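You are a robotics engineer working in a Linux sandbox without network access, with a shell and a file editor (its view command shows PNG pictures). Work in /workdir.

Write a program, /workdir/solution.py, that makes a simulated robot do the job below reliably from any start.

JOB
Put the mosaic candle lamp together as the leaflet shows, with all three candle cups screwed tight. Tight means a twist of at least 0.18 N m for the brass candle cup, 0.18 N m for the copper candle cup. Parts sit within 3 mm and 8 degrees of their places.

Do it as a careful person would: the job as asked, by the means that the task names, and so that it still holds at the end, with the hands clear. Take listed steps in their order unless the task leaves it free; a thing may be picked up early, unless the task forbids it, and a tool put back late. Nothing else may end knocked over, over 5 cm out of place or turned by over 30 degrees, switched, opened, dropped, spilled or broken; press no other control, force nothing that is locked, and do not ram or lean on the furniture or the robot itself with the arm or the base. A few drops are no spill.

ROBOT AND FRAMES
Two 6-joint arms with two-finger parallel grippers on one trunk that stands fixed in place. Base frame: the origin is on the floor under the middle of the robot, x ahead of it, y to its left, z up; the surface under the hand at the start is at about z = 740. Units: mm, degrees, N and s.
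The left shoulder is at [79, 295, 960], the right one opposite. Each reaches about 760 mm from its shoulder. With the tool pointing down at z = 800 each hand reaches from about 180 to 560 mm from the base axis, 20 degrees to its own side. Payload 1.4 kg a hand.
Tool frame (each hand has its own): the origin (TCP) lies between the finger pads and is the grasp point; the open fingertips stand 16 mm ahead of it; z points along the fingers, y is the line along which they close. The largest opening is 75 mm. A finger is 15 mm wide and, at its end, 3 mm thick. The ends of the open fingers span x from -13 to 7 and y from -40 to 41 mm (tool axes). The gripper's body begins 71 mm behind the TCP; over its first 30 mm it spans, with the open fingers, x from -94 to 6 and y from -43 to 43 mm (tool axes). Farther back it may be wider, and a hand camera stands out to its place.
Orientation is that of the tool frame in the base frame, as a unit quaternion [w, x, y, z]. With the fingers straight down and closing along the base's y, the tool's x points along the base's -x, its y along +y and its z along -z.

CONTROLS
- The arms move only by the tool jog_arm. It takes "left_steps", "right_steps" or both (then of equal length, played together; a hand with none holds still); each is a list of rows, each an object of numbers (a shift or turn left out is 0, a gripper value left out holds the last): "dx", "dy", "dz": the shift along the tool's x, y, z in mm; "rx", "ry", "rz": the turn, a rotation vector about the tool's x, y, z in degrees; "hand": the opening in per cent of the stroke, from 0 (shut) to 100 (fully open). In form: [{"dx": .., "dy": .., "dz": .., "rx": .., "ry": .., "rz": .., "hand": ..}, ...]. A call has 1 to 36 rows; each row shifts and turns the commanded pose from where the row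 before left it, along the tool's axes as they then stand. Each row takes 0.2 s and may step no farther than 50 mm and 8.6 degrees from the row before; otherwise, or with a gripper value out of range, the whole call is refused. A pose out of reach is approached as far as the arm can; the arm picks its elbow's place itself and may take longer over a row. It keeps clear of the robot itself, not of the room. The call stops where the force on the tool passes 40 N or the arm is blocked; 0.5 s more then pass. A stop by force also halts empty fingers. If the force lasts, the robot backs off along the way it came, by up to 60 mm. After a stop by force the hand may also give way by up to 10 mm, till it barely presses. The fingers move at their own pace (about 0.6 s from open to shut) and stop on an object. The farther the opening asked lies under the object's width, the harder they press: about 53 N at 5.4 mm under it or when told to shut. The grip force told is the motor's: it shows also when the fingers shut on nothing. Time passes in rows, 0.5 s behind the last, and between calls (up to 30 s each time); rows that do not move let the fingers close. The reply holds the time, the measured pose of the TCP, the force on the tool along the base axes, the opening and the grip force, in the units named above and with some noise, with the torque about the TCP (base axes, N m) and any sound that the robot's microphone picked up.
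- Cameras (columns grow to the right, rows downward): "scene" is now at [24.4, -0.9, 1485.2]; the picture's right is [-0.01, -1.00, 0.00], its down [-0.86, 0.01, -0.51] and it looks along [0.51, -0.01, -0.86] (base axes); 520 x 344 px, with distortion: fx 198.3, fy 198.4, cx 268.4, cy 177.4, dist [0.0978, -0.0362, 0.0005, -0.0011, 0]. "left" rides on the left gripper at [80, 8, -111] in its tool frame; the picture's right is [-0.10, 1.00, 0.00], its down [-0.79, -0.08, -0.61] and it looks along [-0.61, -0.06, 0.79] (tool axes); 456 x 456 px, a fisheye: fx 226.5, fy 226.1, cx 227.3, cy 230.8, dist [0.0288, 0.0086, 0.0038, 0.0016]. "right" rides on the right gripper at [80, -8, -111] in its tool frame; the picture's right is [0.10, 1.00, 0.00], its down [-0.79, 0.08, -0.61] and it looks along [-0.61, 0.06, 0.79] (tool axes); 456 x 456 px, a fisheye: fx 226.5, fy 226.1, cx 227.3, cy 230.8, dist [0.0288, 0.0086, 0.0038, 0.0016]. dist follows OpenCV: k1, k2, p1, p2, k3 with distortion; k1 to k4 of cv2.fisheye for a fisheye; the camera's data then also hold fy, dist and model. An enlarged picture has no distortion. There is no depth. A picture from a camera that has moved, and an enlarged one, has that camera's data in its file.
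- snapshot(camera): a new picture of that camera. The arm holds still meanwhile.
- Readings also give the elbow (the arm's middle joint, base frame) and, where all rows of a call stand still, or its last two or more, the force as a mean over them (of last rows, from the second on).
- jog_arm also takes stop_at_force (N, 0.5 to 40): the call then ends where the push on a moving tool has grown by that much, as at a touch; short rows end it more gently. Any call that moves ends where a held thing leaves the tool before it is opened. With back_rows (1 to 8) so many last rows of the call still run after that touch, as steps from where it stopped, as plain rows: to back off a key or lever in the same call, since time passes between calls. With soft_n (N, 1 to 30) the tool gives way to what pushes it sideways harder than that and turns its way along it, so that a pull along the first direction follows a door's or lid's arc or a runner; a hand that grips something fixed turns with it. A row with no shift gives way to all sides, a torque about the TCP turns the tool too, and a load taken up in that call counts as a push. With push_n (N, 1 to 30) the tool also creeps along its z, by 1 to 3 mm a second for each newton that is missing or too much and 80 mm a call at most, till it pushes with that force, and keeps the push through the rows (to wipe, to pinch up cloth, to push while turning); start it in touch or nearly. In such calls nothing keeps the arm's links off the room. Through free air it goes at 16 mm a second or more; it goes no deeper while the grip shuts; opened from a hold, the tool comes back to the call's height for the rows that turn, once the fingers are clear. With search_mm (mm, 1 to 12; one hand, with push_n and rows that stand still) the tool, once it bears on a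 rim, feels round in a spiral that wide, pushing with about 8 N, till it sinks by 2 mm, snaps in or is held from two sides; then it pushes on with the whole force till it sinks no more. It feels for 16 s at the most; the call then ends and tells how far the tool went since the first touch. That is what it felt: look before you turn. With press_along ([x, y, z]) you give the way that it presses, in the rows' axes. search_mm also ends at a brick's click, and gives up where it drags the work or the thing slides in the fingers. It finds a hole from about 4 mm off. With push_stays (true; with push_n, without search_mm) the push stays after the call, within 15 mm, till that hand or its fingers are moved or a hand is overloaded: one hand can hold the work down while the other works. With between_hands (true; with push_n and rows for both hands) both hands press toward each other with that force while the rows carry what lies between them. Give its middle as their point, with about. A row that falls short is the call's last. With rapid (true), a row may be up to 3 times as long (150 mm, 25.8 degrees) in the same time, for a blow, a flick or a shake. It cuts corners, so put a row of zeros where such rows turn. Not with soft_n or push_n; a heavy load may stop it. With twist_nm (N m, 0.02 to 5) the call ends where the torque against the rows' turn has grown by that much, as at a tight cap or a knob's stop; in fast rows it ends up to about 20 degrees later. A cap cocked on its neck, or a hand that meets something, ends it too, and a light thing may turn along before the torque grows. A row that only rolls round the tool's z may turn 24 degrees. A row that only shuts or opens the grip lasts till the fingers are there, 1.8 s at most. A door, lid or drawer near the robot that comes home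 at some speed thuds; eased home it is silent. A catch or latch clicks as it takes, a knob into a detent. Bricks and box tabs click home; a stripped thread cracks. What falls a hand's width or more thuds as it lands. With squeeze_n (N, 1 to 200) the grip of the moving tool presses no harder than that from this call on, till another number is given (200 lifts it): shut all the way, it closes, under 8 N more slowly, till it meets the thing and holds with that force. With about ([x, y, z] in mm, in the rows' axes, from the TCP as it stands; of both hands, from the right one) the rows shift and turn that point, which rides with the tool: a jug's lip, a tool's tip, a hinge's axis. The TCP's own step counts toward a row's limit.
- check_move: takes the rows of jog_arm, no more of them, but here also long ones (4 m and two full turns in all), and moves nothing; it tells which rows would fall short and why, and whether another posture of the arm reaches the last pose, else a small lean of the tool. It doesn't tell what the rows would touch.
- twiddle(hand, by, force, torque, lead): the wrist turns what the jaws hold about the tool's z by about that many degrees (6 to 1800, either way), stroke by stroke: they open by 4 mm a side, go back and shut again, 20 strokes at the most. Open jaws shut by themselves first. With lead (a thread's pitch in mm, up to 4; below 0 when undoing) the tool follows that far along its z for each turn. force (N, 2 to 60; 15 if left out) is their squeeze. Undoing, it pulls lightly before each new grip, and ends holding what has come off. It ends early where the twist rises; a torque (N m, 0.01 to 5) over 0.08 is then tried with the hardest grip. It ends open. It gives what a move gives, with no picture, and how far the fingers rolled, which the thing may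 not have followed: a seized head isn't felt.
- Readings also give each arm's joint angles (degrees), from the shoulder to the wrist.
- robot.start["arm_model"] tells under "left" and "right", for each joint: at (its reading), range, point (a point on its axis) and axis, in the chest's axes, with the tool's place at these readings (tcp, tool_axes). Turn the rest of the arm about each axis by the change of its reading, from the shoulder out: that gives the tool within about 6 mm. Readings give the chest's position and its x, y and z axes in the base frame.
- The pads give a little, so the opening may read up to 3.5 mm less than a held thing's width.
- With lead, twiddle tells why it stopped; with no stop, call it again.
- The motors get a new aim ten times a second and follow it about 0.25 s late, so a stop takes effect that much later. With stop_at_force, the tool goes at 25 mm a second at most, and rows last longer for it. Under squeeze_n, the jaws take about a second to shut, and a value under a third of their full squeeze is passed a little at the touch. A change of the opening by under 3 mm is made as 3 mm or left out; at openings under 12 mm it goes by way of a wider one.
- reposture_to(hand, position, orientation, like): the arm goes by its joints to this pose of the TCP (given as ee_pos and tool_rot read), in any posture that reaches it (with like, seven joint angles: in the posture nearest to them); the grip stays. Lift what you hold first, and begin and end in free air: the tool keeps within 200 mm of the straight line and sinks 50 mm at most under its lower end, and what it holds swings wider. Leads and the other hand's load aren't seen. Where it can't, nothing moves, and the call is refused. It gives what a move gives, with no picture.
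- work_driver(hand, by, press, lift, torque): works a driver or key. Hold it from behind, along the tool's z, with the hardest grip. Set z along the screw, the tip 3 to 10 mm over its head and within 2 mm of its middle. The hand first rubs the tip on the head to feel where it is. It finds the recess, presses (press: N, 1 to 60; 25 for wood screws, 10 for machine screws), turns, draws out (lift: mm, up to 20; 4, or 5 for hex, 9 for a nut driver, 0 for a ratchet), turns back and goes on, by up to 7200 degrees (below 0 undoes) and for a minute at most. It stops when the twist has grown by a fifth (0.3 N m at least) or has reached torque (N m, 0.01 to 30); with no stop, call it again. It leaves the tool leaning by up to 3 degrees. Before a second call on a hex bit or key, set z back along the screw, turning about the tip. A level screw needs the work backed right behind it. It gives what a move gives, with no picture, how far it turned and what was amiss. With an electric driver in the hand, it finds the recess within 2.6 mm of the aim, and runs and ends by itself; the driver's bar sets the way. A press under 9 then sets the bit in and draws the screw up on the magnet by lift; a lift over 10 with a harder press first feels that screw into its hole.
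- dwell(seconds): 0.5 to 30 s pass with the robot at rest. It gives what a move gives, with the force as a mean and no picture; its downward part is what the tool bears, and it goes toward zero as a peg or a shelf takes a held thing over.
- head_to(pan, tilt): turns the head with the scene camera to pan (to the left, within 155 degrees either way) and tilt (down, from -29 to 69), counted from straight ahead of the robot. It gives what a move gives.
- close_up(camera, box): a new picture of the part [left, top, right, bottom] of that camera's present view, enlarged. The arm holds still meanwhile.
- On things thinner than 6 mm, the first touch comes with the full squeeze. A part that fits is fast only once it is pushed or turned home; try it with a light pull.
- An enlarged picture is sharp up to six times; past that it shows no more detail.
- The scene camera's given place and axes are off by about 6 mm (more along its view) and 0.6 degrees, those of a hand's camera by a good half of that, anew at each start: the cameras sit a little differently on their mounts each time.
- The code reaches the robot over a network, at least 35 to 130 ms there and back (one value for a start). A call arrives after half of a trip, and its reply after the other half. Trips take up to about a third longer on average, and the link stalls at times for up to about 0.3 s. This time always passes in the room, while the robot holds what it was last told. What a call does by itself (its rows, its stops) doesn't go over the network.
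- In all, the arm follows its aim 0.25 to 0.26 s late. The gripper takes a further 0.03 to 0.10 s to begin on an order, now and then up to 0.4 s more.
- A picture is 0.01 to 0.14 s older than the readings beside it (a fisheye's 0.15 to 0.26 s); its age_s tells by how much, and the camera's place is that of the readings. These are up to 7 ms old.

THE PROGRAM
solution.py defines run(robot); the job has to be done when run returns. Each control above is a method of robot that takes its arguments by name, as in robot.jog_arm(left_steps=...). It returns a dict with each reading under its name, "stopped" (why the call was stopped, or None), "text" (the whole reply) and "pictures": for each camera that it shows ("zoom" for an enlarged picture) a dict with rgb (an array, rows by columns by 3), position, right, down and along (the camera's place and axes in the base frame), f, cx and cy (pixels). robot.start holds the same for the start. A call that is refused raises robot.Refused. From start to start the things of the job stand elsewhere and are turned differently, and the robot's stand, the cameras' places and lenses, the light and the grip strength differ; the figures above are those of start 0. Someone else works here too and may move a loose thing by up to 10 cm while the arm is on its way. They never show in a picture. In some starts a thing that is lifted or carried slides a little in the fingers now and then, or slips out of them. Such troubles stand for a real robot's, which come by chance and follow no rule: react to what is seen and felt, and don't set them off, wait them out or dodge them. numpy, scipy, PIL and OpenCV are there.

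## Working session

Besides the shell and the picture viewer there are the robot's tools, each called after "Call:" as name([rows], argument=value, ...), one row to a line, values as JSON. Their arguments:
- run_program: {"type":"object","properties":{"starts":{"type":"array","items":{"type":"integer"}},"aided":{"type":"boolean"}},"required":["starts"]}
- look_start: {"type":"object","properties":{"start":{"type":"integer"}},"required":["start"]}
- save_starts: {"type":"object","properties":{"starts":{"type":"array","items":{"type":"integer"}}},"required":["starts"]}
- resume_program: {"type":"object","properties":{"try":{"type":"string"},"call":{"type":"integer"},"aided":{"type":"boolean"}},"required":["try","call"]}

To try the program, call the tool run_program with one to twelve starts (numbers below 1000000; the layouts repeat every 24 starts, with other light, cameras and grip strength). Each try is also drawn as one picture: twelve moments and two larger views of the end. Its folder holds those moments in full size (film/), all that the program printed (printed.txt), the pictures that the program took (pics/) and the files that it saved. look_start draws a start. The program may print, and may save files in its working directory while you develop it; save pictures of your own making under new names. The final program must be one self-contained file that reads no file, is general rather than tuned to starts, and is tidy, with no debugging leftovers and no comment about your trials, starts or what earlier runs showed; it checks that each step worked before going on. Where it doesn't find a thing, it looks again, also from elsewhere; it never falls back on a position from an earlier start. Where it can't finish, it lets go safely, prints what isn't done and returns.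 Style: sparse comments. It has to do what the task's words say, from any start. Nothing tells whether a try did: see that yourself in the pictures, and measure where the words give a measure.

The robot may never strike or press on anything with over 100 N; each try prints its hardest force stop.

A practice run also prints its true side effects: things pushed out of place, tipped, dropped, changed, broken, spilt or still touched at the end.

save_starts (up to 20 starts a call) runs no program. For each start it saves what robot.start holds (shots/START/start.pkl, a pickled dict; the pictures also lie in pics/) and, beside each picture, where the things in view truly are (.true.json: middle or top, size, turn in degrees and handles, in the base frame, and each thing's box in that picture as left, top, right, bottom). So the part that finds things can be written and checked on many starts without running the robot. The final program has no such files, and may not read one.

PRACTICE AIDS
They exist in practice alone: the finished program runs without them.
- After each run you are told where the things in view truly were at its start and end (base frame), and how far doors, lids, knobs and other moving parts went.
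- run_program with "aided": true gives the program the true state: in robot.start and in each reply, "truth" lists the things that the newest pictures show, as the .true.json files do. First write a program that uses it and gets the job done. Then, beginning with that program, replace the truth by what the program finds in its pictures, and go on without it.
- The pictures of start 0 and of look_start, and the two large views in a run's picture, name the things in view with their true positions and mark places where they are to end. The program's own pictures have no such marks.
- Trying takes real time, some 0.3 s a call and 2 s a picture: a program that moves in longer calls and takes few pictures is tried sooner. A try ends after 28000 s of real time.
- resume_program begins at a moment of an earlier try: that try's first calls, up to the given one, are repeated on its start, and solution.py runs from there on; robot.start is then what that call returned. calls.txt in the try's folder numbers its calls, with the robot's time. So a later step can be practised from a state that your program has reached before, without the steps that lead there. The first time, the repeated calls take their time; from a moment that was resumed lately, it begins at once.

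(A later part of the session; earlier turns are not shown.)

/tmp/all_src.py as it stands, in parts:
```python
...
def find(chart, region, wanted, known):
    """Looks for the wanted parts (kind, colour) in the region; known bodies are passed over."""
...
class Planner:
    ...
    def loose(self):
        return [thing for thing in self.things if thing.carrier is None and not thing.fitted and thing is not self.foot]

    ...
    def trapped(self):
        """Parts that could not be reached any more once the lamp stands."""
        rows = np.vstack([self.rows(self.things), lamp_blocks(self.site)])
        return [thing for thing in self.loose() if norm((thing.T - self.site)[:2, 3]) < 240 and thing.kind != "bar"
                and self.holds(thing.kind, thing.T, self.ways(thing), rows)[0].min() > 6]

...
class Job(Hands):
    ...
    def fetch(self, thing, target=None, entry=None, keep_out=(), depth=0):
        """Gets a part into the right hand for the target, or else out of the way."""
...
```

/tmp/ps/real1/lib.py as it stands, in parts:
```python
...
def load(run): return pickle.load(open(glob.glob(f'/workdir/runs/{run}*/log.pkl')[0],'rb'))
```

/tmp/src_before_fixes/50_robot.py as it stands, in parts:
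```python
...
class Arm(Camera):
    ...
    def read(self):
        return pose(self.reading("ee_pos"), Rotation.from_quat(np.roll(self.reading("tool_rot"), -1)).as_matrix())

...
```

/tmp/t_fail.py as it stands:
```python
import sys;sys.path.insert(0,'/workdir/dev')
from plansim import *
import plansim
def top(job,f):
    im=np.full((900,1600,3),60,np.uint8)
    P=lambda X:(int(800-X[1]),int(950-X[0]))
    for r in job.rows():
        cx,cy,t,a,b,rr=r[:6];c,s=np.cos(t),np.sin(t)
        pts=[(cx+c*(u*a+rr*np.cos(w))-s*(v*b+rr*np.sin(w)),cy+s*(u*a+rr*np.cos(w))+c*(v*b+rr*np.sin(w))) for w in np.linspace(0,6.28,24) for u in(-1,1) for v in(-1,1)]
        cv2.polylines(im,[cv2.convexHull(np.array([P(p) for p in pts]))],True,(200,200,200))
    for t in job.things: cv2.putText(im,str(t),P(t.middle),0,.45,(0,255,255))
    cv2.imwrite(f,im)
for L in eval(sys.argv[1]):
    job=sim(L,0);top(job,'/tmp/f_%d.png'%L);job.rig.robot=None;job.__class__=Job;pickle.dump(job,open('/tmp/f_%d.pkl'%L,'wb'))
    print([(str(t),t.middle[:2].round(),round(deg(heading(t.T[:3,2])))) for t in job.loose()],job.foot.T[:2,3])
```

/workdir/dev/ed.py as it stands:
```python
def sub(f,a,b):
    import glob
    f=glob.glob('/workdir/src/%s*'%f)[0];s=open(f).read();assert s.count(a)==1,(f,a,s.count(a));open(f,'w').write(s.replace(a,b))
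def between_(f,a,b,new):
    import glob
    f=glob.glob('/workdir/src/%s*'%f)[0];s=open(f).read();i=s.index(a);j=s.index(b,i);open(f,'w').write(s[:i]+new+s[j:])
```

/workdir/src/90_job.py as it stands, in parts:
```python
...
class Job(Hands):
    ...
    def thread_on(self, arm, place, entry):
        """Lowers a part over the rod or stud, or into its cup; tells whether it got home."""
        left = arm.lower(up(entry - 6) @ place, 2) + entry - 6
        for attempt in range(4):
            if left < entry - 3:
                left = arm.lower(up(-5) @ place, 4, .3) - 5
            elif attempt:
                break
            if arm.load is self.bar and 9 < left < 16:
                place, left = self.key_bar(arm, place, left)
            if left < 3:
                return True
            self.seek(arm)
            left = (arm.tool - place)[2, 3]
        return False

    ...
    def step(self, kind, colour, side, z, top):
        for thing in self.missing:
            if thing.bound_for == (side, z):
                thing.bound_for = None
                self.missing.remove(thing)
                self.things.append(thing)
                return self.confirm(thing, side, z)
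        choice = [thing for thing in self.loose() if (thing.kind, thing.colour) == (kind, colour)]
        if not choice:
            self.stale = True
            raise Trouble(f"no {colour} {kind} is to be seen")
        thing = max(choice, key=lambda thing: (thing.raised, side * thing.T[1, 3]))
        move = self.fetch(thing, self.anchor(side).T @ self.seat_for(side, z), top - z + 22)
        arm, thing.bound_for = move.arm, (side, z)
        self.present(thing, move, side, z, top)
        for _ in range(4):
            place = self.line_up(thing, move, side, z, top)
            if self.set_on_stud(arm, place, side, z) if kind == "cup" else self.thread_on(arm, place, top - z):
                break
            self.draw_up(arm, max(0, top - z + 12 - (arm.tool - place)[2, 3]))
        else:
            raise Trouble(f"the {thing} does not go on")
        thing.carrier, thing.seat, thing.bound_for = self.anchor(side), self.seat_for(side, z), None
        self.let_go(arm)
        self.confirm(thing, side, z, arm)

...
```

```bash
cd /workdir; grep -vE "^  fit" runs/036_start42/notes.txt | cut -c1-210 | head -120; cat /tmp/ps/real1/out.txt | cut -c1-200
```

```text
TAKE 221 brass bar [542. 296. 752.] left -109/0 > -69/0 [290.  -2. 842.] w 32 cost 13
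  lower 235 4.0/-0.7 4.0/3.2 4.0/4.0 left 0.6 miss [-1.86  0.6   0.57  0.14  0.4   0.19] F [0.5, 0.0, 0.2]
  took gap 29.8 truth (array([-2. , -0. ,  0.5]), -109.0, 0)
  seat True gap 29.8 mid [ 1.17 -0.11  4.35] lean 1.0
  seat True gap 29.8 mid [0.78 0.91 3.19] lean 0.3
  seat True gap 29.8 mid [0.68 0.58 5.14] lean 0.1
  lower 255 2.0/1.3 2.0/0.9 2.0/2.9 2.0/1.6 2.0/0.8 2.0/3.1 2.0/0.9 2.0/1.2 2.0/3.7 left -1.2 miss [ 0.07  1.05 -1.23 -0.03  0.17  0.03] F [1.0, -1.5, -1.7]
  lower 265 9.0/8.4 9.0/8.9 9.0/7.3 9.0/9.6 6.6/6.6 5.0/5.8 4.0/3.1 4.0/4.5 4.0/1.2 -3.1/-0.4 left 13.9 miss [ 0.04  0.76 13.85  0.17  0.04  0.03] F [-1.5, 1.1, 1.1]
  seek 266 ['the left tool went since the first touch: [-0.7, 0.0, 0.0]'] gap 29.8
  lower 269 4.0/0.8 4.0/0.9 -3.1/-0.7 left 13.6 miss [-1.15  0.86 13.64  0.28 -1.11 -0.15] F [0.9, 1.3, 4.4]
  seek 270 ['the left tool went since the first touch: [-0.1, 0.6, 0.1]'] gap 29.8
  lower 273 4.0/1.4 4.0/0.6 -4.0/-1.0 left 13.9 miss [-1.71  2.46 13.93 -0.4  -0.67 -0.15] F [0.6, 1.0, 3.2]
  seek 274 ['the left tool went since the first touch: [1.0, 0.8, 0.1]'] gap 29.8
  lower 277 4.0/0.8 4.0/0.8 -3.6/-0.7 left 13.8 miss [ 0.42  4.03 13.84 -1.2   0.92 -0.11] F [-0.8, -1.4, 6.3]
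  seek 278 ['the left tool went since the first touch: [-0.8, -2.1, 0.1]'] gap 29.8
  seat True gap 29.8 mid [1.09 0.46 6.64] lean 0.8
  lower 300 2.0/-1.1 2.0/1.4 2.0/1.7 2.0/1.6 2.0/2.5 2.0/4.2 2.0/0.1 2.0/1.0 2.0/0.9 2.0/0.4 -4.8/-0.6 left 3.3 miss [ 0.32 -0.35  3.33 -0.16 -0.2  -0.02] F [-2.1, 2.5, -4.6]
  seek 301 ['the left tool went since the first touch: [-6.9, -1.9, -0.1]'] gap 29.8
  seat True gap 29.8 mid [1.28 0.39 7.11] lean 0.1
  lower 315 2.0/1.8 2.0/1.1 2.0/2.5 2.0/0.8 2.0/3.4 2.0/4.3 2.0/2.1 2.0/1.3 left 0.4 miss [-0.31 -0.11  0.44  0.02 -0.07 -0.07] F [2.9, -3.5, -2.7]
  lower 318 9.0/5.8 9.0/2.2 -7.5/1.4 left 61.0 miss [ 0.26  0.63 61.02 -0.48 -0.42  0.02] F [-2.6, 2.0, -2.8]
  seek 319 ['the left tool went since the first touch: [-0.1, -0.7, -0.1]'] gap 29.8
  lower 322 4.0/0.8 4.0/0.9 -5.2/-1.0 left 12.3 miss [-1.35 -0.95 12.27  0.94 -0.8  -0.25] F [0.2, 0.7, 8.2]
  seek 323 ['the left tool went since the first touch: [-0.3, -0.5, 0.1]'] gap 29.8
  lower 326 4.0/1.3 4.0/0.8 -4.4/-0.7 left 12.5 miss [-2.73 -1.7  12.55  1.06 -1.28 -0.27] F [1.9, 1.4, 7.7]
  seek 327 ['the left tool went since the first touch: [1.1, 1.3, 0.1]'] gap 29.8
  lower 330 4.0/1.3 4.0/0.7 -5.0/-1.3 left 12.6 miss [-1.23  0.65 12.57 -1.23  0.74  0.37] F [0.2, 1.1, 7.2]
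  seek 331 ['the left tool went since the first touch: [-0.9, -0.1, 0.5]'] gap 29.8
  seat True gap 29.8 mid [1.42 0.13 7.27] lean 1.0
  seat True gap 29.8 mid [1.48 0.21 7.26] lean 0.2
  lower 357 2.0/0.6 2.0/2.7 2.0/1.9 2.0/2.9 2.0/2.7 2.0/3.1 2.0/1.1 2.0/1.5 2.0/1.1 left 0.7 miss [-0.51  0.02  0.68  0.03 -0.09 -0.01] F [0.8, 0.0, -2.4]
  lower 369 9.0/8.2 9.0/8.6 9.0/9.2 9.0/8.5 7.1/7.6 5.2/4.4 4.1/4.4 4.0/3.0 4.0/4.1 4.0/1.0 4.0/0.7 -5.8/-0.9 left 12.0 miss [-0.42  1.   12.01  0.09  0.01 -0.26] F [-2.1, 2.6, 2.7]
  seek 370 ['the left tool went since the first touch: [-0.7, 0.1, 0.0]'] gap 29.8
  lower 373 4.0/0.8 4.0/1.2 -3.4/-0.9 left 12.1 miss [-0.92  1.88 12.13  0.22 -0.87 -0.39] F [-0.7, 1.4, 3.9]
  seek 374 ['the left tool went since the first touch: [-0.2, 0.2, 0.1]'] gap 29.8
  lower 377 4.0/0.7 4.0/0.8 -3.7/-0.4 left 11.8 miss [-2.31  1.61 11.81  0.22 -0.88 -0.39] F [0.0, 1.4, 6.7]
  seek 378 ['the left tool went since the first touch: [0.3, 0.1, 0.1]'] gap 29.8
  lower 381 4.0/0.6 4.0/1.0 -4.2/-0.6 left 12.2 miss [-2.55  1.79 12.18 -0.34 -0.25 -0.27] F [-1.2, 1.2, 3.8]
  seek 382 ['the left tool went since the first touch: [0.6, 0.8, 0.2]'] gap 29.8
TROUBLE 389 the brass bar does not go on
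  seat True gap 29.8 mid [1.81 0.75 7.04] lean 2.5
  seat True gap 29.8 mid [1.38 0.74 6.81] lean 3.1
  seat True gap 29.8 mid [1.07 0.66 5.85] lean 0.8
  lower 408 3.0/1.0 3.0/2.8 3.0/2.7 3.0/2.8 3.0/3.0 3.0/1.7 3.0/0.5 -4.2/-1.2 left 6.2 miss [-0.46  0.3   6.16 -0.05  0.2  -0.06] F [3.0, -0.7, 6.9]
  set brass bar truth (array([ 1.4, -0.6, -0.5]), 30.0, 0)
  LAMP [290.0, -1.0, 826.0] -86.0 0 [('bell', 1.0, 1.0, 45.0, 0), ('ball', 0.0, -1.0, 80.0, 0)]
TIME 723.3
CHECKPOINT 02 call 411
TAKE 411 brass bar [341. 300. 752.] left 29/0 > -69/0 [288.  -2. 842.] w 32 cost 16
  lower 422 4.0/4.5 3.3/2.4 2.0/3.1 left -2.2 miss [ 0.83  0.42 -2.18  0.02  0.13  0.27] F [-2.0, 0.0, 0.9]
  took gap 29.8 truth (array([ 1.3, -1. ,  0.5]), 30.0, 0)
  seat True gap 29.8 mid [2.83 0.85 3.32] lean 1.1
  seat True gap 29.8 mid [4.04 0.99 5.04] lean 1.0
  seat True gap 29.8 mid [3.99 0.55 5.64] lean 0.1
  lower 443 2.0/2.5 2.0/2.5 2.0/1.5 2.0/4.4 2.0/0.5 2.0/1.6 2.0/0.3 2.0/0.4 -4.3/-0.4 left 3.6 miss [-0.06  0.06  3.58 -0.15 -0.07  0.02] F [-3.1, 3.4, -3.2]
   STOP 223 jog_arm stopped in row 3 (left hand): it sank and bears again, or is held from two sides; the commanded pose is now the measured one
  seek 444 ['the left tool went since the first touch: [-0.1, 3.0, -9.0]'] gap 29.8
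  lower 446 9.0/1.7 -6.8/-1.2 left 64.1 miss [-0.1   2.3  64.08 -0.68 -0.27  0.36] F [-2.2, 1.3, 1.8]
  seek 447 ['the left tool went since the first touch: [-0.5, -1.6, -44.8]'] gap 29.8
  lower 451 4.0/5.3 4.0/1.6 4.0/0.4 -5.4/-0.7 left 13.2 miss [-1.22  0.83 13.2   0.09  0.31  0.12] F [-1.2, 2.1, 1.3]
  seek 452 ['the left tool went since the first touch: [-0.2, 0.7, 0.1]'] gap 29.8
  lower 455 4.0/0.7 4.0/0.7 -3.4/-0.5 left 13.2 miss [-0.15  3.82 13.19 -0.97 -0.08  0.43] F [-2.0, 0.4, 3.7]
  seek 456 ['the left tool went since the first touch: [-0.8, 0.2, 0.4]'] gap 29.8
  seat True gap 29.8 mid [4.   0.43 5.86] lean 0.3
  lower 476 2.0/4.5 2.0/-1.1 2.0/4.1 2.0/2.8 2.0/2.9 2.0/-0.6 2.0/1.5 2.0/0.8 -3.8/-1.9 left 4.8 miss [-0.05  0.14  4.82  0.29  0.24 -0.25] F [-1.9, 3.1, -4.5]
   STOP 256 jog_arm stopped in row 3 (left hand): it sank and bears again, or is held from two sides; the commanded pose is now the measured one
  seek 477 ['the left tool went since the first touch: [0.1, 0.1, -8.2]'] gap 29.8
  lower 479 9.0/1.7 -6.7/-1.0 left 63.6 miss [-0.52  1.27 63.65  0.39  0.18 -0.25] F [-1.0, 1.3, 1.4]
  seek 480 ['the left tool went since the first touch: [1.7, -0.6, -46.7]'] gap 29.8
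  lower 484 4.0/4.2 4.0/1.1 4.0/0.6 -5.7/-0.8 left 12.6 miss [-0.08  1.04 12.61 -0.17  0.14 -0.09] F [-2.4, 1.9, 1.6]
  seek 485 ['the left tool went since the first touch: [-0.4, -0.3, -0.1]'] gap 29.8
  lower 488 4.0/0.8 4.0/1.0 -3.6/-0.9 left 12.6 miss [-1.32  0.59 12.61  0.31 -0.84 -0.62] F [0.1, -0.3, 5.4]
  seek 489 ['the left tool went since the first touch: [0.2, 0.0, 0.1]'] gap 29.8
  seat True gap 29.8 mid [4.09 0.44 5.67] lean 0.2
  lower 511 2.0/1.1 2.0/1.5 2.0/0.5 2.0/2.2 2.0/2.6 2.0/1.2 2.0/2.3 2.0/1.3 2.0/1.4 2.0/0.6 2.0/0.3 -3.3/-0.6 left 2.5 miss [-0.15 -0.2   2.47 -0.1  -0.08 -0.07] F [-1.9, 1.9, -0.7]
  lower 513 9.0/1.7 -6.8/-1.2 left 72.0 miss [ 0.04 -0.06 71.97 -0.13 -0.34  0.02] F [-1.3, 1.1, 2.9]
   STOP 293 jog_arm stopped in row 3 (left hand): it sank and bears again, or is held from two sides; the commanded pose is now the measured one
  seek 514 ['the left tool went since the first touch: [0.1, 2.7, -9.0]'] gap 29.8
  lower 516 9.0/1.5 -7.0/-1.0 left 62.9 miss [ 0.34  2.29 62.92 -0.07 -0.24  0.18] F [-1.9, 1.9, 2.1]
  seek 517 ['the left tool went since the first touch: [0.1, 0.3, -34.9]'] gap 29.8
  lower 523 5.1/7.0 4.0/2.4 4.0/4.0 4.0/2.9 4.0/1.0 -5.1/-1.0 left 12.3 miss [ 1.02  3.48 12.26  0.14 -0.11 -0.07] F [-3.0, 1.1, 2.4]
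  seek 524 ['the left tool went since the first touch: [-0.8, 0.1, -0.3]'] gap 29.8
  lower 527 4.0/1.1 4.0/0.9 -3.1/-0.6 left 11.8 miss [-1.68  3.65 11.82 -0.06 -1.32 -0.26] F [-2.1, 0.5, 4.9]
  seek 528 ['the left tool went since the first touch: [-0.1, -0.1, 0.0]'] gap 29.8
  seat True gap 29.8 mid [4.05 0.36 5.66] lean 0.4
  lower 550 2.0/1.2 2.0/2.6 2.0/3.7 2.0/1.5 2.0/0.4 2.0/2.5 2.0/1.9 2.0/0.2 2.0/0.9 2.0/0.3 -4.2/-0.6 left 2.7 miss [-0.66 -0.4   2.67 -0.05  0.08 -0.22] F [-2.4, 2.6, 1.3]
  lower 552 9.0/1.6 -6.9/-0.9 left 72.0 miss [ 0.44  0.24 72.    0.25 -0.52 -0.23] F [-1.0, 2.1, 4.2]
  seek 553 ['the left tool went since the first touch: [0.7, 1.8, -44.7]'] gap 29.8
  lower 559 5.1/4.5 4.0/4.2 4.0/6.2 4.0/0.8 4.0/0.8 -5.9/-1.3 left 13.0 miss [-0.15  1.77 13.04  0.41  0.18 -0.06] F [-1.7, 0.4, 1.7]
  seek 560 ['the left tool went since the first touch: [-1.2, 0.5, 0.1]'] gap 29.8
  lower 563 4.0/1.4 4.0/0.4 -3.4/-0.5 left 12.2 miss [-2.77  3.11 12.22  0.24 -1.86 -0.52] F [0.6, 1.7, 5.7]
  seek 564 ['the left tool went since the first touch: [0.4, 0.4, 0.2]'] gap 29.8
  lower 567 4.0/1.1 4.0/1.1 -3.7/-0.9 left 12.5 miss [-2.4   3.21 12.51 -0.16 -0.52 -0.23] F [0.0, 0.9, 5.1]
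  seek 568 ['the left tool went since the first touch: [-0.3, 0.1, 0.2]'] gap 29.8
TROUBLE 575 the brass bar does not go on
  seat True gap 29.8 mid [4.54 0.48 5.64] lean 0.4
  seat True gap 29.8 mid [3.95 0.38 5.67] lean 2.8
  seat True gap 29.8 mid [3.33 0.1  5.22] lean 0.6
  lower 597 3.0/0.8 3.0/3.4 3.0/2.4 3.0/4.1 3.0/2.2 3.0/1.9 3.0/0.8 -3.4/-1.1 left 4.9 miss [ 0.93  0.18  4.89 -0.06 -0.15 -0.02] F [1.8, -0.6, 5.7]
  set brass bar truth (array([ 2.1,  0.2, -0.5]), 60.0, 0)
  LAMP [290.0, -1.0, 826.0] -86.0 0 [('bell', 1.0, 1.0, 45.0, 0), ('ball', 0.0, 0.0, 80.0, 0)]
TIME 1139.4
CHECKPOINT 02 call 600
TAKE 600 brass bar [422. 241. 752.] left 59/0 > -70/0 [287.  -2. 842.] w 32 cost 19
  lower 611 4.0/5.1 2.8/2.6 left 0.2 miss [-0.34  1.12  0.16  0.36  0.32  0.07] F [-2.8, 0.0, 0.2]
  took gap 29.8 truth (array([2.3, 0.6, 0.5]), 60.0, 0)
  seat True gap 29.8 mid [ 1.75 -0.07  6.83] lean 1.0
  seat True gap 29.8 mid [3.56 0.84 7.32] lean 1.0
  seat True gap 29.8 mid [2.87 0.46 7.77] lean 0.2
  seat True gap 29.8 mid [2.93 0.47 7.82] lean 0.3
  seat True gap 29.8 mid [2.99 0.41 7.81] lean 0.5
  lower 642 2.0/3.8 2.0/2.1 2.0/1.7 2.0/0.5 2.0/1.9 2.0/1.8 2.0/1.8 2.0/0.2 2.0/0.7 2.0/0.1 -4.9/0.2 left 2.8 miss [ 0.57  0.92  2.8   0.45 -0.17  0.05] F [0.9, -1.5, -2.4]
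  lower 654 9.0/8.1 9.0/7.9 9.0/8.9 9.0/9.0 7.7/8.7 5.6/4.8 4.4/4.7 4.0/3.3 4.0/3.3 4.0/1.7 4.0/0.6 -5.0/-0.8 left 12.7 miss [-0.52  0.64 12.68  0.23  0.11 -0.04] F [-1.3, 1.4, 4.4]
  seek 655 ['the left tool went since the first touch: [-0.8, 0.0, 0.0]'] gap 29.8
  lower 658 4.0/1.4 4.0/0.9 -4.5/-0.9 left 12.6 miss [-1.92  1.08 12.65  0.06 -1.26 -0.55] F [1.0, 0.5, 5.3]
  seek 659 ['the left tool went since the first touch: [0.2, 0.3, 0.2]'] gap 29.8
  lower 662 4.0/1.1 4.0/1.0 -3.7/-0.8 left 12.6 miss [-2.54  1.14 12.63 -0.28 -0.5  -0.47] F [0.4, 1.7, 3.8]
  seek 663 ['the left tool went since the first touch: [0.9, -0.4, 0.0]'] gap 29.8
  lower 666 4.0/0.4 4.0/0.9 -5.8/-0.9 left 12.5 miss [ 0.15  0.69 12.47 -0.06  0.96  0.39] F [-0.9, 1.3, 6.2]
  seek 667 ['the left tool went since the first touch: [0.3, 0.9, 0.6]'] gap 29.8
0 0 ok done 16 moves 28 worst 33 stroke 228 83s {'T:moved white candle>[489. 216.]': 1}
1 0 ok done 16 moves 26 worst 30 stroke 228 82s {'T:moved brass cup>[ 572. -357.]': 1}
2 0 ok done 16 moves 29 worst 32 stroke 228 95s {'T:moved copper cup>[ 309. -479.]': 1}
3 0 ok done 16 moves 25 worst 33 stroke 76 71s {'T:moved blue shade>[706.  72.]': 1}
4 0 ok done 16 moves 28 worst 33 stroke 232 93s {'T:moved copper cup>[ 615. -351.]': 1}
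5 0 ok done 16 moves 27 worst 29 stroke 228 75s {'T:moved brass cup>[ 407. -443.]': 1}
6 0 ok done 16 moves 29 worst 33 stroke 96 111s {'T:moved brass cup>[ 274. -241.]': 1}
7 0 ok done 16 moves 28 worst 28 stroke 228 76s {'T:moved white candle>[ 471. -269.]': 1}
8 0 FAIL no way to move the brass cup done 7 moves 14 worst 15 stroke 999 41s {'T:no way to move the brass cup': 16}
9 0 ok done 16 moves 26 worst 22 stroke 232 67s {'T:moved brass pan>[381. 300.]': 1}
10 0 ok done 16 moves 27 worst 31 stroke 228 75s {'T:moved white candle>[695. -32.]': 1}
11 0 ok done 16 moves 25 worst 28 stroke 228 66s {}
12 0 ok done 16 moves 27 worst 29 stroke 232 87s {'T:moved brass cup>[ 483. -362.]': 1}
13 0 ok done 16 moves 28 worst 29 stroke 228 79s {'T:moved white candle>[ 508. -100.]': 1}
14 0 ok done 16 moves 26 worst 29 stroke 228 74s {'T:moved brass bar>[590.  14.]': 1}
15 0 ok done 16 moves 26 worst 29 stroke 228 72s {'T:moved blue shade>[ 597. -301.]': 1}
16 0 ok done 16 moves 24 worst 35 stroke 232 68s {'T:moved brass cup>[521.  -4.]': 1}
17 0 ok done 16 moves 27 worst 28 stroke 232 70s {'T:moved copper cup>[ 359. -115.]': 1}
18 0 ok done 16 moves 24 worst 31 stroke 228 61s {'T:moved red shade>[ 650. -282.]': 1}
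19 0 ok done 16 moves 30 worst 41 stroke 228 126s {'T:moved brass cup>[ 405. -172.]': 1, 'T:no free way for the left arm': 1}
20 0 ok done 16 moves 28 worst 30 stroke 228 78s {'T:no free way for the left arm': 1, 'T:moved white candle>[ 281. -278.]': 1}
21 0 ok done 16 moves 28 worst 33 stroke 228 72s {'T:moved brass bar>[621. 373.]': 1}
22 0 ok done 16 moves 24 worst 27 stroke 228 59s {'T:moved white candle>[ 337. -119.]': 1}
23 0 ok done 16 moves 27 worst 25 stroke 228 62s {'T:moved painted ball>[ 383. -192.]': 1}
```

```bash
cd /workdir; grep -E "KEYED|TROUBLE|CHECKPOINT|DONE|GAVE|inspect" runs/036_start42/notes.txt | cut -c1-160; grep -vE "^  fit" runs/036_start42/notes.txt | grep -B8 -A6 KEYED | cut -c1-210 | head -60; grep -n '"foot"\|"bar"' -A7 src/20_shapes.py | head -50
```

```text
TROUBLE 389 the brass bar does not go on
CHECKPOINT 02 call 411
TROUBLE 575 the brass bar does not go on
CHECKPOINT 02 call 600
TROUBLE 798 the brass bar does not go on
CHECKPOINT 02 call 823
TROUBLE 983 a part sticks to the lamp
CHECKPOINT 02 call 1014
  fit 1017_142_inspect brass bar m0.68 n 309 s7 [ 0.47 -0.03  0.17  0.05 -0.07  0.  ]
  inspect 1017 brass bar (array([ 0.3,  0.5, 10.6]), 2.4)
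  fit 1020_149_inspect brass bar m0.72 n 319 s7 [ 0.36 -0.07  0.25  0.08  0.01  0.  ]
  inspect 1020 brass bar (array([ 0. , -0.2, 10. ]), 2.4)
  fit 1023_156_inspect brass bar m0.73 n 248 s7 [ 0.06  0.09 -0.27 -0.05 -0.03  0.  ]
  inspect 1023 brass bar (array([ 0.2, -0.5,  7.7]), 2.1)
TROUBLE 1023 the brass bar is not in its place
TROUBLE 1091 a part sticks to the lamp
CHECKPOINT 02 call 1122
  fit 1125_183_inspect brass bar m0.71 n 297 s7 [-0.28  0.8   0.26 -0.02 -0.04  0.  ]
  inspect 1125 brass bar (array([ 0.4, -0.2, 10.5]), 1.7)
  fit 1128_190_inspect brass bar m0.72 n 316 s7 [-0.03  0.42  0.37  0.05  0.01 -0.  ]
  inspect 1128 brass bar (array([ 0.2, -2.2,  8.5]), 0.9)
  fit 1131_197_inspect brass bar m0.74 n 246 s7 [-0.15  0.39 -0.34 -0.02 -0.03  0.  ]
  inspect 1131 brass bar (array([ 0.7, -0.8,  8. ]), 1.8)
TROUBLE 1131 the brass bar is not in its place
TROUBLE 1208 a part sticks to the lamp
CHECKPOINT 02 call 1239
  fit 1243_228_inspect brass bar m0.73 n 304 s7 [-0.54  0.68  0.33 -0.05 -0.05  0.  ]
  inspect 1243 brass bar (array([ 0.3, -0.5, 10.1]), 1.5)
  fit 1246_235_inspect brass bar m0.74 n 316 s7 [-0.12  0.47  0.52  0.06  0.02  0.  ]
  inspect 1246 brass bar (array([ 0.3, -1.4,  9.4]), 0.9)
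  fit 1249_242_inspect brass bar m0.74 n 247 s7 [-0.31  0.64 -0.21 -0.05 -0.01  0.  ]
  inspect 1249 brass bar (array([ 0.5, -0.4,  8.9]), 2.5)
TROUBLE 1249 the brass bar is not in its place
  KEYED 1331 -1.822316527511589 7.816246212246178 (array([ 3. ,  1. , -0.2]), -85.0, 0)
  fit 1335_269_inspect brass bar m0.80 n 248 s7 [ 0.29 -0.37  0.1  -0.03  0.09 -0.  ]
  inspect 1335 brass bar (array([ 0.3, -0.4, -0. ]), 0.3)
CHECKPOINT 03 call 1335
  fit 1387_286_inspect brass column m0.77 n 293 s7 [-1.02 -0.36 -0.03 -0.09 -0.08 -0.  ]
  inspect 1387 brass column (array([-0.1, -0.4, -0.2]), 0.2)
CHECKPOINT 04 call 1387
DONE
  lower 1290 2.0/4.8 2.0/3.0 2.0/1.2 2.0/2.6 2.0/0.9 2.0/1.1 2.0/0.7 2.0/0.4 -4.0/-0.8 left 4.9 miss [-0.11  0.09  4.88  0.08 -0.06  0.01] F [1.2, 0.8, -0.9]
   STOP 1070 jog_arm stopped in row 3 (right hand): it sank and bears again, or is held from two sides; the commanded pose is now the measured one
  seek 1291 ['the right tool went since the first touch: [0.8, 1.0, -9.0]'] gap 29.8
  lower 1301 9.0/8.1 9.0/8.7 9.0/9.2 7.9/7.7 6.0/6.6 4.3/4.1 4.0/4.1 4.0/2.5 4.0/1.1 -3.4/-0.5 left 14.0 miss [ 1.9  -0.71 14.01  0.29 -0.34 -0.15] F [-0.4, -0.4, 5.1]
  lower 1308 3.0/0.8 3.0/0.6 3.0/0.6 -3.9/-0.6 left 14.0 miss [ 0.19  0.46 14.03  0.32 -0.52  0.53] F [-0.1, -1.7, 4.5]
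  lower 1315 3.0/0.4 3.0/0.9 3.0/0.8 -3.1/-0.5 left 13.5 miss [-0.19  0.26 13.46 -0.02 -0.21 -0.45] F [0.8, -2.3, 4.8]
  lower 1320 3.0/0.6 3.0/0.8 -4.8/-0.9 left 14.6 miss [ 0.75 -0.83 14.64  0.37 -0.43  0.45] F [-0.5, 1.6, 6.0]
  lower 1331 3.0/0.8 3.0/2.9 3.0/1.5 3.0/2.8 3.0/3.0 3.0/1.0 3.0/0.5 -4.0/-0.5 left 3.2 miss [ 0.15 -0.09  3.18  0.23 -0.06 -0.32] F [0.2, -0.5, 6.2]
  KEYED 1331 -1.822316527511589 7.816246212246178 (array([ 3. ,  1. , -0.2]), -85.0, 0)
  inspect 1335 brass bar (array([ 0.3, -0.4, -0. ]), 0.3)
  LAMP [290.0, -1.0, 826.0] -85.0 0 [('bell', 0.0, 1.0, 45.0, 0), ('ball', -1.0, 0.0, 80.0, 0), ('bar', 0.0, 0.0, 114.0, 0)]
TIME 2624.3
CHECKPOINT 03 call 1335
TAKE 1335 brass column [546.  54. 762.] left -59/30 > -72/30 [287.  -2. 854.] w 28 cost 11
  lower 1348 4.0/4.0 4.0/3.2 2.0/2.7 left -1.6 miss [-0.53 -0.08 -1.65 -0.14 -0.14 -0.14] F [-0.8, -0.5, 0.9]
117:    "foot": [(FOOT_BASE, HERE), (ROD_SQUARE, HERE), (ROD_ROUND, HERE)],
118-    "bell": [(Lathe((6, 0, 1), (20.8, 0, 0), (20.8, 7, 0), (21.6, 8.5, 0), (20.8, 9.3, 1), (13.4, 18.5, 0), (13.9, 26, 1), (6, 26, 1)), HERE)],
119-    "ball": [(Lathe((6, 0, 1), (13.1, 0, 0), (21.7, 8, 0), (22.9, 10.5, 1), (25.2, 16, 0), (25.2, 28, 0), (22.9, 33.5, 1), (21.7, 36, 1),
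120-                    (13.1, 44, 1), (6, 44, 1)), HERE)],
121:    "bar": [(Block((-15, -16, 0), (15, 16, 12), hole=4.4), HERE)]
122-    + [(Block((x, -7.3, 0), (x + 66, 7.3, 11.6), axes=(0,)), HERE) for x in (-81, 15)]
123-    + [(shape, pose([x, 0, 0])) for x in (-ARM_REACH, ARM_REACH) for shape in (BAR_END, STUD)],
124-    "column": [(Lathe((4.2, 0, 1), (14, 0, 0), (14, 9, 1), (9.2, 14, 1), (9.2, 31, 0), (14, 36, 0), (14, 45, 1), (4.2, 45, 1)), HERE)],
125-    "pan": [(Lathe((4.2, 0, 0), (28.8, 0, 0), (29.3, 10.5, 0), (29.9, 11.2, 0), (29.1, 12, 0), (27, 12, 0), (26.1, 4, -1), (4.2, 4, 1)), HERE)],
126-    "cup": [(Lathe((4, 0, 1), (12.9, 0, 1), (12.9, 31, 0), (14.2, 34, 1), (10.8, 34, 1), (10, 30, -1), (10, 16, -1), (3.3, 16, -1)), HERE)],
127-    "candle": [(Lathe((0, 0, 0), (9.1, 0, 0), (9.1, 39.5, 0), (.7, 43.5, -1), (.7, 48, 0), (0, 48, 0)), HERE)],
128-    "shade": [(Lathe((21, 0, -1), (24.2, 0, 0), (24.7, 10, 0), (28, 20, 0), (29.6, 30, 0), (30.1, 38, 0), (29.4, 46, 0), (27.4, 56, 0),
```

```bash
cd /workdir; sed -i 's/job=sim(L,0);/job=sim(L,int(sys.argv[2]) if len(sys.argv)>2 else 0,True);/' /tmp/t_fail.py; OMP_NUM_THREADS=1 timeout 550 python3 /tmp/t_fail.py "[8]" | sed 's/\( | T:no way to move the brass cup\)*//g' | cut -c1-1500
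```

```text
8 0 FAIL no way to move the brass cup done 7 moves 14 worst 15 stroke 999 42s candle@570,-101:r 29/30>-90/30@320,-440 w18 15 | candle@450,47:l -50/15>-90/15@340,260 w18 15 | ball@551,48:l -30/30>90/30@320,360 w50 15 | shade@285,-63:r 19/0>20/0@320,-220 w60 15 | bell@428,-34:r -59/0>0/0@400,-460 w43 15 | foot@695,-16~:r 8/66>38/66@310,0 w8 10 | bell@400,-462!:r -129/-21>-62/-21 w43 10 | ball@317,360!:l 110/-19>67/-19 w50 10 | bar@648,311~:l 55/50>96/50@562,430 w32 8 | bar@562,422!:l 124/-14>57/-14 w32 12 | column@446,191!:l -69/15>-62/15 w28 10 | pan@445,336!:l -80/0>67/0 w59 10 | pan@315,150!:l 70/0>47/0 w59 10 | pan@559,171!:l -10/15>-52/15 w59 10
[('red shade', array([ 392., -351.]), 0), ('copper cup', array([ 616., -266.]), -58), ('white candle', array([ 323., -437.]), 0), ('white candle', array([338., 262.]), 0), ('white candle', array([ 523., -386.]), 0), ('blue shade', array([ 322., -222.]), 0), ('brass cup', array([ 499., -502.]), 147), ('brass cup', array([412., 102.]), -171), ('blue shade', array([ 444., -268.]), 0)] [331.23   0.32]
```

```bash
cd /workdir; python3 - <<'E'
import glob,re
for f in sorted(glob.glob('runs/0[23]*/notes.txt')):
    L=open(f).read().split('\n');on=False;out=[]
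    for l in L:
        if l.startswith('TAKE'): on='brass bar' in l and '842.]' in l;took=False
        if on and 'took' in l: took=True
        if on and took and l.startswith('  lower'): out.append(re.search(r'left (\S+)',l)[1])
        if on and took and l.startswith('  seek'): out.append('s')
    if out and '036' not in f: print(f.split('/')[1],' '.join(out))
E
```

```text
020_start3 3.5 s 72.3 s 63.7 s 2.1
027_start2 -0.3 2.4
027_start4 -0.2 3.3
027_start5 4.0 s s s s 6.5 3.2 s 1.7
027_start6 11.3 s 72.8 s 71.1 s 71.7 s 5.4 4.0 s 65.0 s 3.4
027_start7 0.2 3.4
027_start8 4.2 s 4.1
028_start0 -0.2 68.1 s 6.7
028_start1 -0.2 2.0
028_start10 -0.1 6.2
028_start11 4.1 s 63.7 s 3.0
028_start12 -1.3 66.4 s 5.1
028_start13 -0.0 3.7
028_start6 4.3 s 64.6 s 3.8
028_start9 0.1 4.0
029_start14 3.5 s 64.1 s 2.8
029_start15 3.2 s 4.2
029_start16 -2.0 2.9
029_start17 0.4 1.7
029_start18 -1.2 3.0
029_start19 3.6 s 64.2 s 2.8
029_start27 4.2 s 64.7 s 4.0
029_start34 3.4 s 3.4 s 3.2
035_start20 -0.1 7.6
035_start23 4.9 s 4.4 s 4.3 s 4.7
035_start42 -0.9 65.0 s 2.8
035_start47 6.7 s 5.5 s 66.0 s 5.4
```

View /tmp/f_8.png

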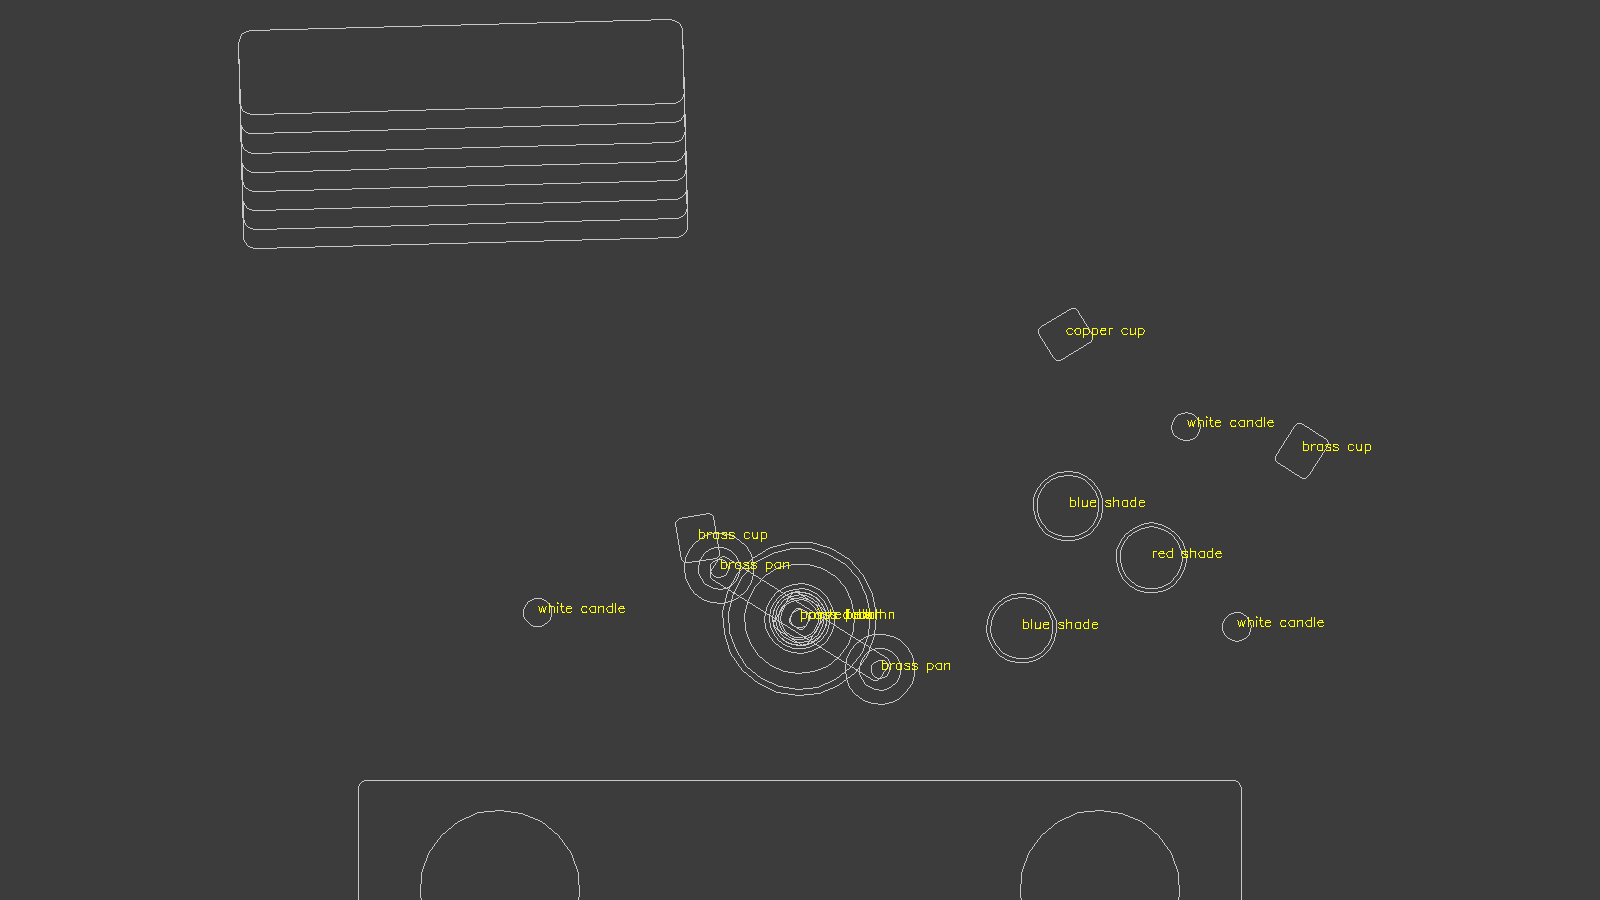

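```bash
cd /workdir; python3 - <<'E'
import sys;sys.path.insert(0,'dev')
from ed import *
sub('90','9 < left < 16','5 < left < 16')
sub('90','''        choice = [thing for thing in self.loose()''','''        for thing in self.trapped() if kind == "bar" else ():
            self.fetch(thing)
        choice = [thing for thing in self.loose()''')
E
python3 - <<'E'
import glob,pickle,numpy as np
for f in sorted(glob.glob('/workdir/runs/0[23]*/log.pkl')):
    try: L=pickle.load(open(f,'rb'))
    except Exception as e: continue
    N=open(f.replace('log.pkl','notes.txt')).read()
    for i,(n,k,r) in enumerate(L):
        if r.get('stopped') and 'left the tool' in r['stopped']:
            h='left' if 'left_steps' in k else 'right'
            j=max(j for j in range(i) if L[j][2].get(h+'_grip_force',9)<1)
            tk=[l for l in N[:N.find('STOP %d '%i)].split('\n') if l.startswith('TAKE')]
            print(f.split('/')[3],i,tk[-1][:42] if tk else '','grasp',L[j+1][2].get(h+'_ee_pos'),'lost',r[h+'_ee_pos'],'calls',i-j,'dt %.1f'%(r['time']-L[j+1][2]['time']))
print(len(glob.glob('/workdir/runs/0[23]*/log.pkl')))
E
grep -h "has slipped" runs/0[23]*/notes.txt | wc -l
```

```text
027_start5 579 TAKE 567 brass pan [444. 453. 746.] left - grasp [436.5, 452.3, 758.1] lost [437.2, 453.2, 839.7] calls 2 dt 2.1
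027_start5 786 TAKE 773 brass cup [383. 143. 757.] left - grasp [375.6, 141.5, 766.0] lost [377.0, 142.7, 830.4] calls 2 dt 1.8
027_start5 1058 TAKE 1045 copper cup [ 570. -248.  754.] r grasp [564.7, -249.7, 759.5] lost [567.7, -250.8, 842.9] calls 2 dt 2.0
028_start12 579 TAKE 564 brass cup [ 492. -151.  754.] rig grasp [491.2, -152.4, 764.8] lost [492.8, -151.5, 836.4] calls 2 dt 2.1
028_start6 345 TAKE 332 brass column [446. 368. 762.] lef grasp [443.9, 363.6, 760.1] lost [443.7, 364.4, 855.6] calls 2 dt 2.7
029_start19 279 TAKE 266 brass bell [550. 353. 753.] left  grasp [549.6, 358.3, 764.3] lost [550.2, 358.9, 856.0] calls 2 dt 2.2
035_start20 307 TAKE 294 brass bell [382. 361. 753.] left  grasp [386.4, 354.5, 759.0] lost [387.5, 355.2, 825.1] calls 2 dt 1.9
035_start23 321 TAKE 305 brass bar [675.   8. 752.] left - grasp [671.9, 9.9, 756.8] lost [674.2, 8.9, 823.0] calls 2 dt 1.7
44
9
```

```bash
cd /workdir; cat src/*.py > /tmp/all.py; python3 - <<'E'
import re,ast,collections
s=open('/tmp/all.py').read();t=ast.parse(s)
names=set()
for n in ast.walk(t):
    if isinstance(n,(ast.FunctionDef,ast.ClassDef)): names.add(n.name)
    if isinstance(n,ast.Name) and isinstance(n.ctx,ast.Store): names.add(n.id)
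    if isinstance(n,ast.Attribute) and isinstance(n.ctx,ast.Store): names.add(n.attr)
    if isinstance(n,ast.arg): names.add(n.arg)
loads=collections.Counter([n.id for n in ast.walk(t) if isinstance(n,ast.Name) and isinstance(n.ctx,ast.Load)]+[n.attr for n in ast.walk(t) if isinstance(n,ast.Attribute) and isinstance(n.ctx,ast.Load)])
print('never read',sorted(n for n in names if not loads[n]))
for f in ast.walk(t):
    if isinstance(f,ast.FunctionDef):
        st={n.id for n in ast.walk(f) if isinstance(n,ast.Name) and isinstance(n.ctx,ast.Store)}|{a.arg for a in f.args.args}
        ld={n.id for n in ast.walk(f) if isinstance(n,ast.Name) and isinstance(n.ctx,ast.Load)}
        u=st-ld-{'_','self'}
        if u: print(f.name,u)
print(max(map(len,s.split('\n'))),sum(len(l)>150 for l in s.split('\n')))
E
cat src/20_shapes.py
```

```text
never read ['_', '__str__', 'cov']
find {'count'}
edges {'eye'}
edges {'eye', 'step'}
153 2


# ---------------------------------------------------------------- shapes

def box_corners(low, high):
    return np.where(np.indices((2, 2, 2)).reshape(3, -1).T, high, low)


class Lathe:
    """Turned part. The outline runs anticlockwise in (radius, height, mark); a mark of 1 is a
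    ring that shows, 0 shows only on the silhouette, -1 is never relied on."""

    def __init__(self, *outline):
        outline = np.array(outline, float)
        self.P, self.mark = outline[:, :2], outline[:, 2]
        step = np.roll(self.P, -1, 0) - self.P
        self.length, self.normal = norm(step, axis=1), unit(step[:, ::-1] * [1, -1])
        (_, z0), (r, z1) = self.P.min(0), self.P.max(0)
        self.low, self.high = np.array([-r, -r, z0]), np.array([r, r, z1])
        grid = np.zeros((int((z1 - z0) * 5) + 12, int(r * 5) + 12), np.uint8)
        cv2.fillPoly(grid, [np.round((self.P - [0, z0 - 1]) * 80).astype(np.int32)], 1, shift=4)
        self.grid = cv2.erode(grid, np.ones((3, 3), np.uint8)) > 0
        rings = [apply(spin(2, np.linspace(0, 2 * np.pi, 21)), [[r, 0, z]])[:, 0] for r, z in self.P]
        self.pieces = [np.vstack([rings[i - 1], rings[i]]) for i in range(len(rings)) if self.normal[i - 1, 0] > .05]

    def inside(self, X):
        i = ((X[..., 2] - self.low[2] + 1) * 5 + .5).astype(int).clip(0, self.grid.shape[0] - 1)
        j = (np.hypot(X[..., 0], X[..., 1]) * 5 + .5).astype(int).clip(0, self.grid.shape[1] - 1)
        return self.grid[i, j]

    def edges(self, eye, step):
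        """Points and tangents of the rings and silhouette lines seen from the eye."""
        away, toward = np.hypot(eye[0], eye[1]) + 1e-9, heading(eye)
        out = [np.zeros((0, 6))]
        for i, (r, z) in enumerate(self.P):
            n, m, j = self.normal[i], self.normal[i - 1], (i + 1) % len(self.P)
            if r > 1 and self.mark[i] >= 0:
                a = np.linspace(0, 2 * np.pi, max(16, int(2 * np.pi * r / step)), endpoint=False)
                u = away * np.cos(a - toward) - r
                f, g = n[0] * u + n[1] * (eye[2] - z) > 0, m[0] * u + m[1] * (eye[2] - z) > 0
                a = a[f | g if self.mark[i] else f ^ g]
                out.append(np.c_[r * np.cos(a), r * np.sin(a), 0 * a + z, -np.sin(a), np.cos(a), 0 * a])
            if n[0] > .05 and max(self.mark[i], self.mark[j]) >= 0:
                cos = (r - n[1] * (eye[2] - z) / n[0]) / away
                count = int(self.length[i] / step + .5)
                if abs(cos) < .97 and count:
                    rr, zz = (self.P[i] + np.outer((np.arange(count) + .5) / count, self.P[j] - self.P[i])).T
                    for a in (toward + np.arccos(cos), toward - np.arccos(cos)):
                        along = [-n[1] * np.cos(a), -n[1] * np.sin(a), n[0]]
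                        out.append(np.c_[rr * np.cos(a), rr * np.sin(a), zz, np.tile(along, (count, 1))])
        return np.vstack(out)


class Block:
    """Box, maybe with a square hole down its middle; axes names the directions of its useful edges."""

    def __init__(self, low, high, hole=0, axes=(0, 1, 2)):
        self.low, self.high, self.hole, self.axes = np.array(low, float), np.array(high, float), hole, axes
        self.pieces = [box_corners(self.low, self.high)]

    def inside(self, X):
        solid = ((X > self.low + .25) & (X < self.high - .25)).all(-1)
        return solid & (np.abs(X[..., :2]).max(-1) > self.hole + .25) if self.hole else solid

    def edges(self, eye, step):
        boxes = [(self.low, self.high, self.axes)]
        if self.hole:
            boxes.append((np.r_[-self.hole, -self.hole, self.high[2]], np.r_[self.hole, self.hole, self.high[2]], (0, 1)))
        out = []
        for low, high, axes in boxes:
            for k in axes:
                i, j = (k + 1) % 3, (k + 2) % 3
                count = max(2, int((high - low)[k] / step))
                for a in {low[i], high[i]}:
                    for b in {low[j], high[j]}:
                        line = np.zeros((count, 6))
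                        line[:, i], line[:, j], line[:, 3 + k] = a, b, 1
                        line[:, k] = np.linspace(low[k] + 1, high[k] - 1, count)
                        out.append(line)
        return np.vstack(out)


class Wire:
    """Outline that hides nothing."""

    def __init__(self, corners):
        self.P, self.low, self.high = corners, corners.min(0), corners.max(0)

    def inside(self, X):
        return np.zeros(X.shape[:-1], bool)

    def edges(self, eye, step):
        return np.array([(*p, *unit(b - a)) for a, b in zip(self.P, self.P[1:]) for p in np.linspace(a, b, 9)[1::2]])


def hides(shape, X, eye):
    """Which points lie behind the shape, both in the shape's frame."""
    d = unit(eye - X) + 1e-9
    a, b = (shape.low - X) / d, (shape.high - X) / d
    near, far = np.maximum(np.minimum(a, b).max(1), .5), np.minimum(np.maximum(a, b).min(1), norm(eye - X, axis=1))
    hit = far > near
    t = near[hit, None] + (far - near)[hit, None] * np.linspace(0, 1, 48)
    hit[hit] = shape.inside(X[hit, None] + d[hit, None] * t[..., None]).any(1)
    return hit


FINGERTIP = np.array([(-23.7, 0, -9.3), (-16, 0, 2.4), (-10.5, 0, 8.9), (-6, 0, 13.4), (0, 0, 15.4), (7, 0, 14.6), (7, 1.9, 15.4), (7, 2.8, 13.9),
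                      (7, 3.4, 8.9), (7, 4.1, 3.1), (7, 5.4, -4.9), (7, 6.7, -11.6), (7, 8.2, -15.9), (7, 11.5, -23.6)])
ARM_REACH = 95.0
HERE = np.eye(4)
BAR_END = Lathe((0, 0, 0), (16, 0, 0), (16, 11, 0), (15.2, 12, 1), (0, 12, 0))
STUD = Lathe((0, 12, -1), (3.8, 12, 0), (3.8, 15, 0), (2.9, 15, -1), (2.9, 24.3, 0), (2.3, 25, 1), (0, 25, 0))
FOOT_BASE = Lathe((0, 0, 0), (72, 0, 0), (72, 7, 0), (68, 11.5, 0), (45, 19, 0), (22, 25, 0), (22, 32, 1), (0, 32, 0))
ROD_SQUARE = Block((-4, -4, 32), (4, 4, 114), axes=(2,))
ROD_ROUND = Lathe((0, 114, -1), (3.9, 114, 0), (3.9, 171.5, 0), (3.1, 172.5, 1), (0, 172.5, 0))
SHAPES = {
    "foot": [(FOOT_BASE, HERE), (ROD_SQUARE, HERE), (ROD_ROUND, HERE)],
    "bell": [(Lathe((6, 0, 1), (20.8, 0, 0), (20.8, 7, 0), (21.6, 8.5, 0), (20.8, 9.3, 1), (13.4, 18.5, 0), (13.9, 26, 1), (6, 26, 1)), HERE)],
    "ball": [(Lathe((6, 0, 1), (13.1, 0, 0), (21.7, 8, 0), (22.9, 10.5, 1), (25.2, 16, 0), (25.2, 28, 0), (22.9, 33.5, 1), (21.7, 36, 1),
                    (13.1, 44, 1), (6, 44, 1)), HERE)],
    "bar": [(Block((-15, -16, 0), (15, 16, 12), hole=4.4), HERE)]
    + [(Block((x, -7.3, 0), (x + 66, 7.3, 11.6), axes=(0,)), HERE) for x in (-81, 15)]
    + [(shape, pose([x, 0, 0])) for x in (-ARM_REACH, ARM_REACH) for shape in (BAR_END, STUD)],
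    "column": [(Lathe((4.2, 0, 1), (14, 0, 0), (14, 9, 1), (9.2, 14, 1), (9.2, 31, 0), (14, 36, 0), (14, 45, 1), (4.2, 45, 1)), HERE)],
    "pan": [(Lathe((4.2, 0, 0), (28.8, 0, 0), (29.3, 10.5, 0), (29.9, 11.2, 0), (29.1, 12, 0), (27, 12, 0), (26.1, 4, -1), (4.2, 4, 1)), HERE)],
    "cup": [(Lathe((4, 0, 1), (12.9, 0, 1), (12.9, 31, 0), (14.2, 34, 1), (10.8, 34, 1), (10, 30, -1), (10, 16, -1), (3.3, 16, -1)), HERE)],
    "candle": [(Lathe((0, 0, 0), (9.1, 0, 0), (9.1, 39.5, 0), (.7, 43.5, -1), (.7, 48, 0), (0, 48, 0)), HERE)],
    "shade": [(Lathe((21, 0, -1), (24.2, 0, 0), (24.7, 10, 0), (28, 20, 0), (29.6, 30, 0), (30.1, 38, 0), (29.4, 46, 0), (27.4, 56, 0),
                     (23.9, 66, 0), (22.2, 72, 0), (22.8, 80, 1), (18.8, 80, 1), (22, 40, -1)), HERE)],
    "leaflet": [(Block((-4, -222, 0), (30, 222, 315)), spin(1, rad(30))), (Block((0, -222, 0), (210, 222, 15)), HERE)],
}
EXTENT = {kind: (np.min([T[:3, 3] + s.low for s, T in parts], 0), np.max([T[:3, 3] + s.high for s, T in parts], 0))
          for kind, parts in SHAPES.items()}
HEIGHT = {kind: high[2] for kind, (_, high) in EXTENT.items()}
```

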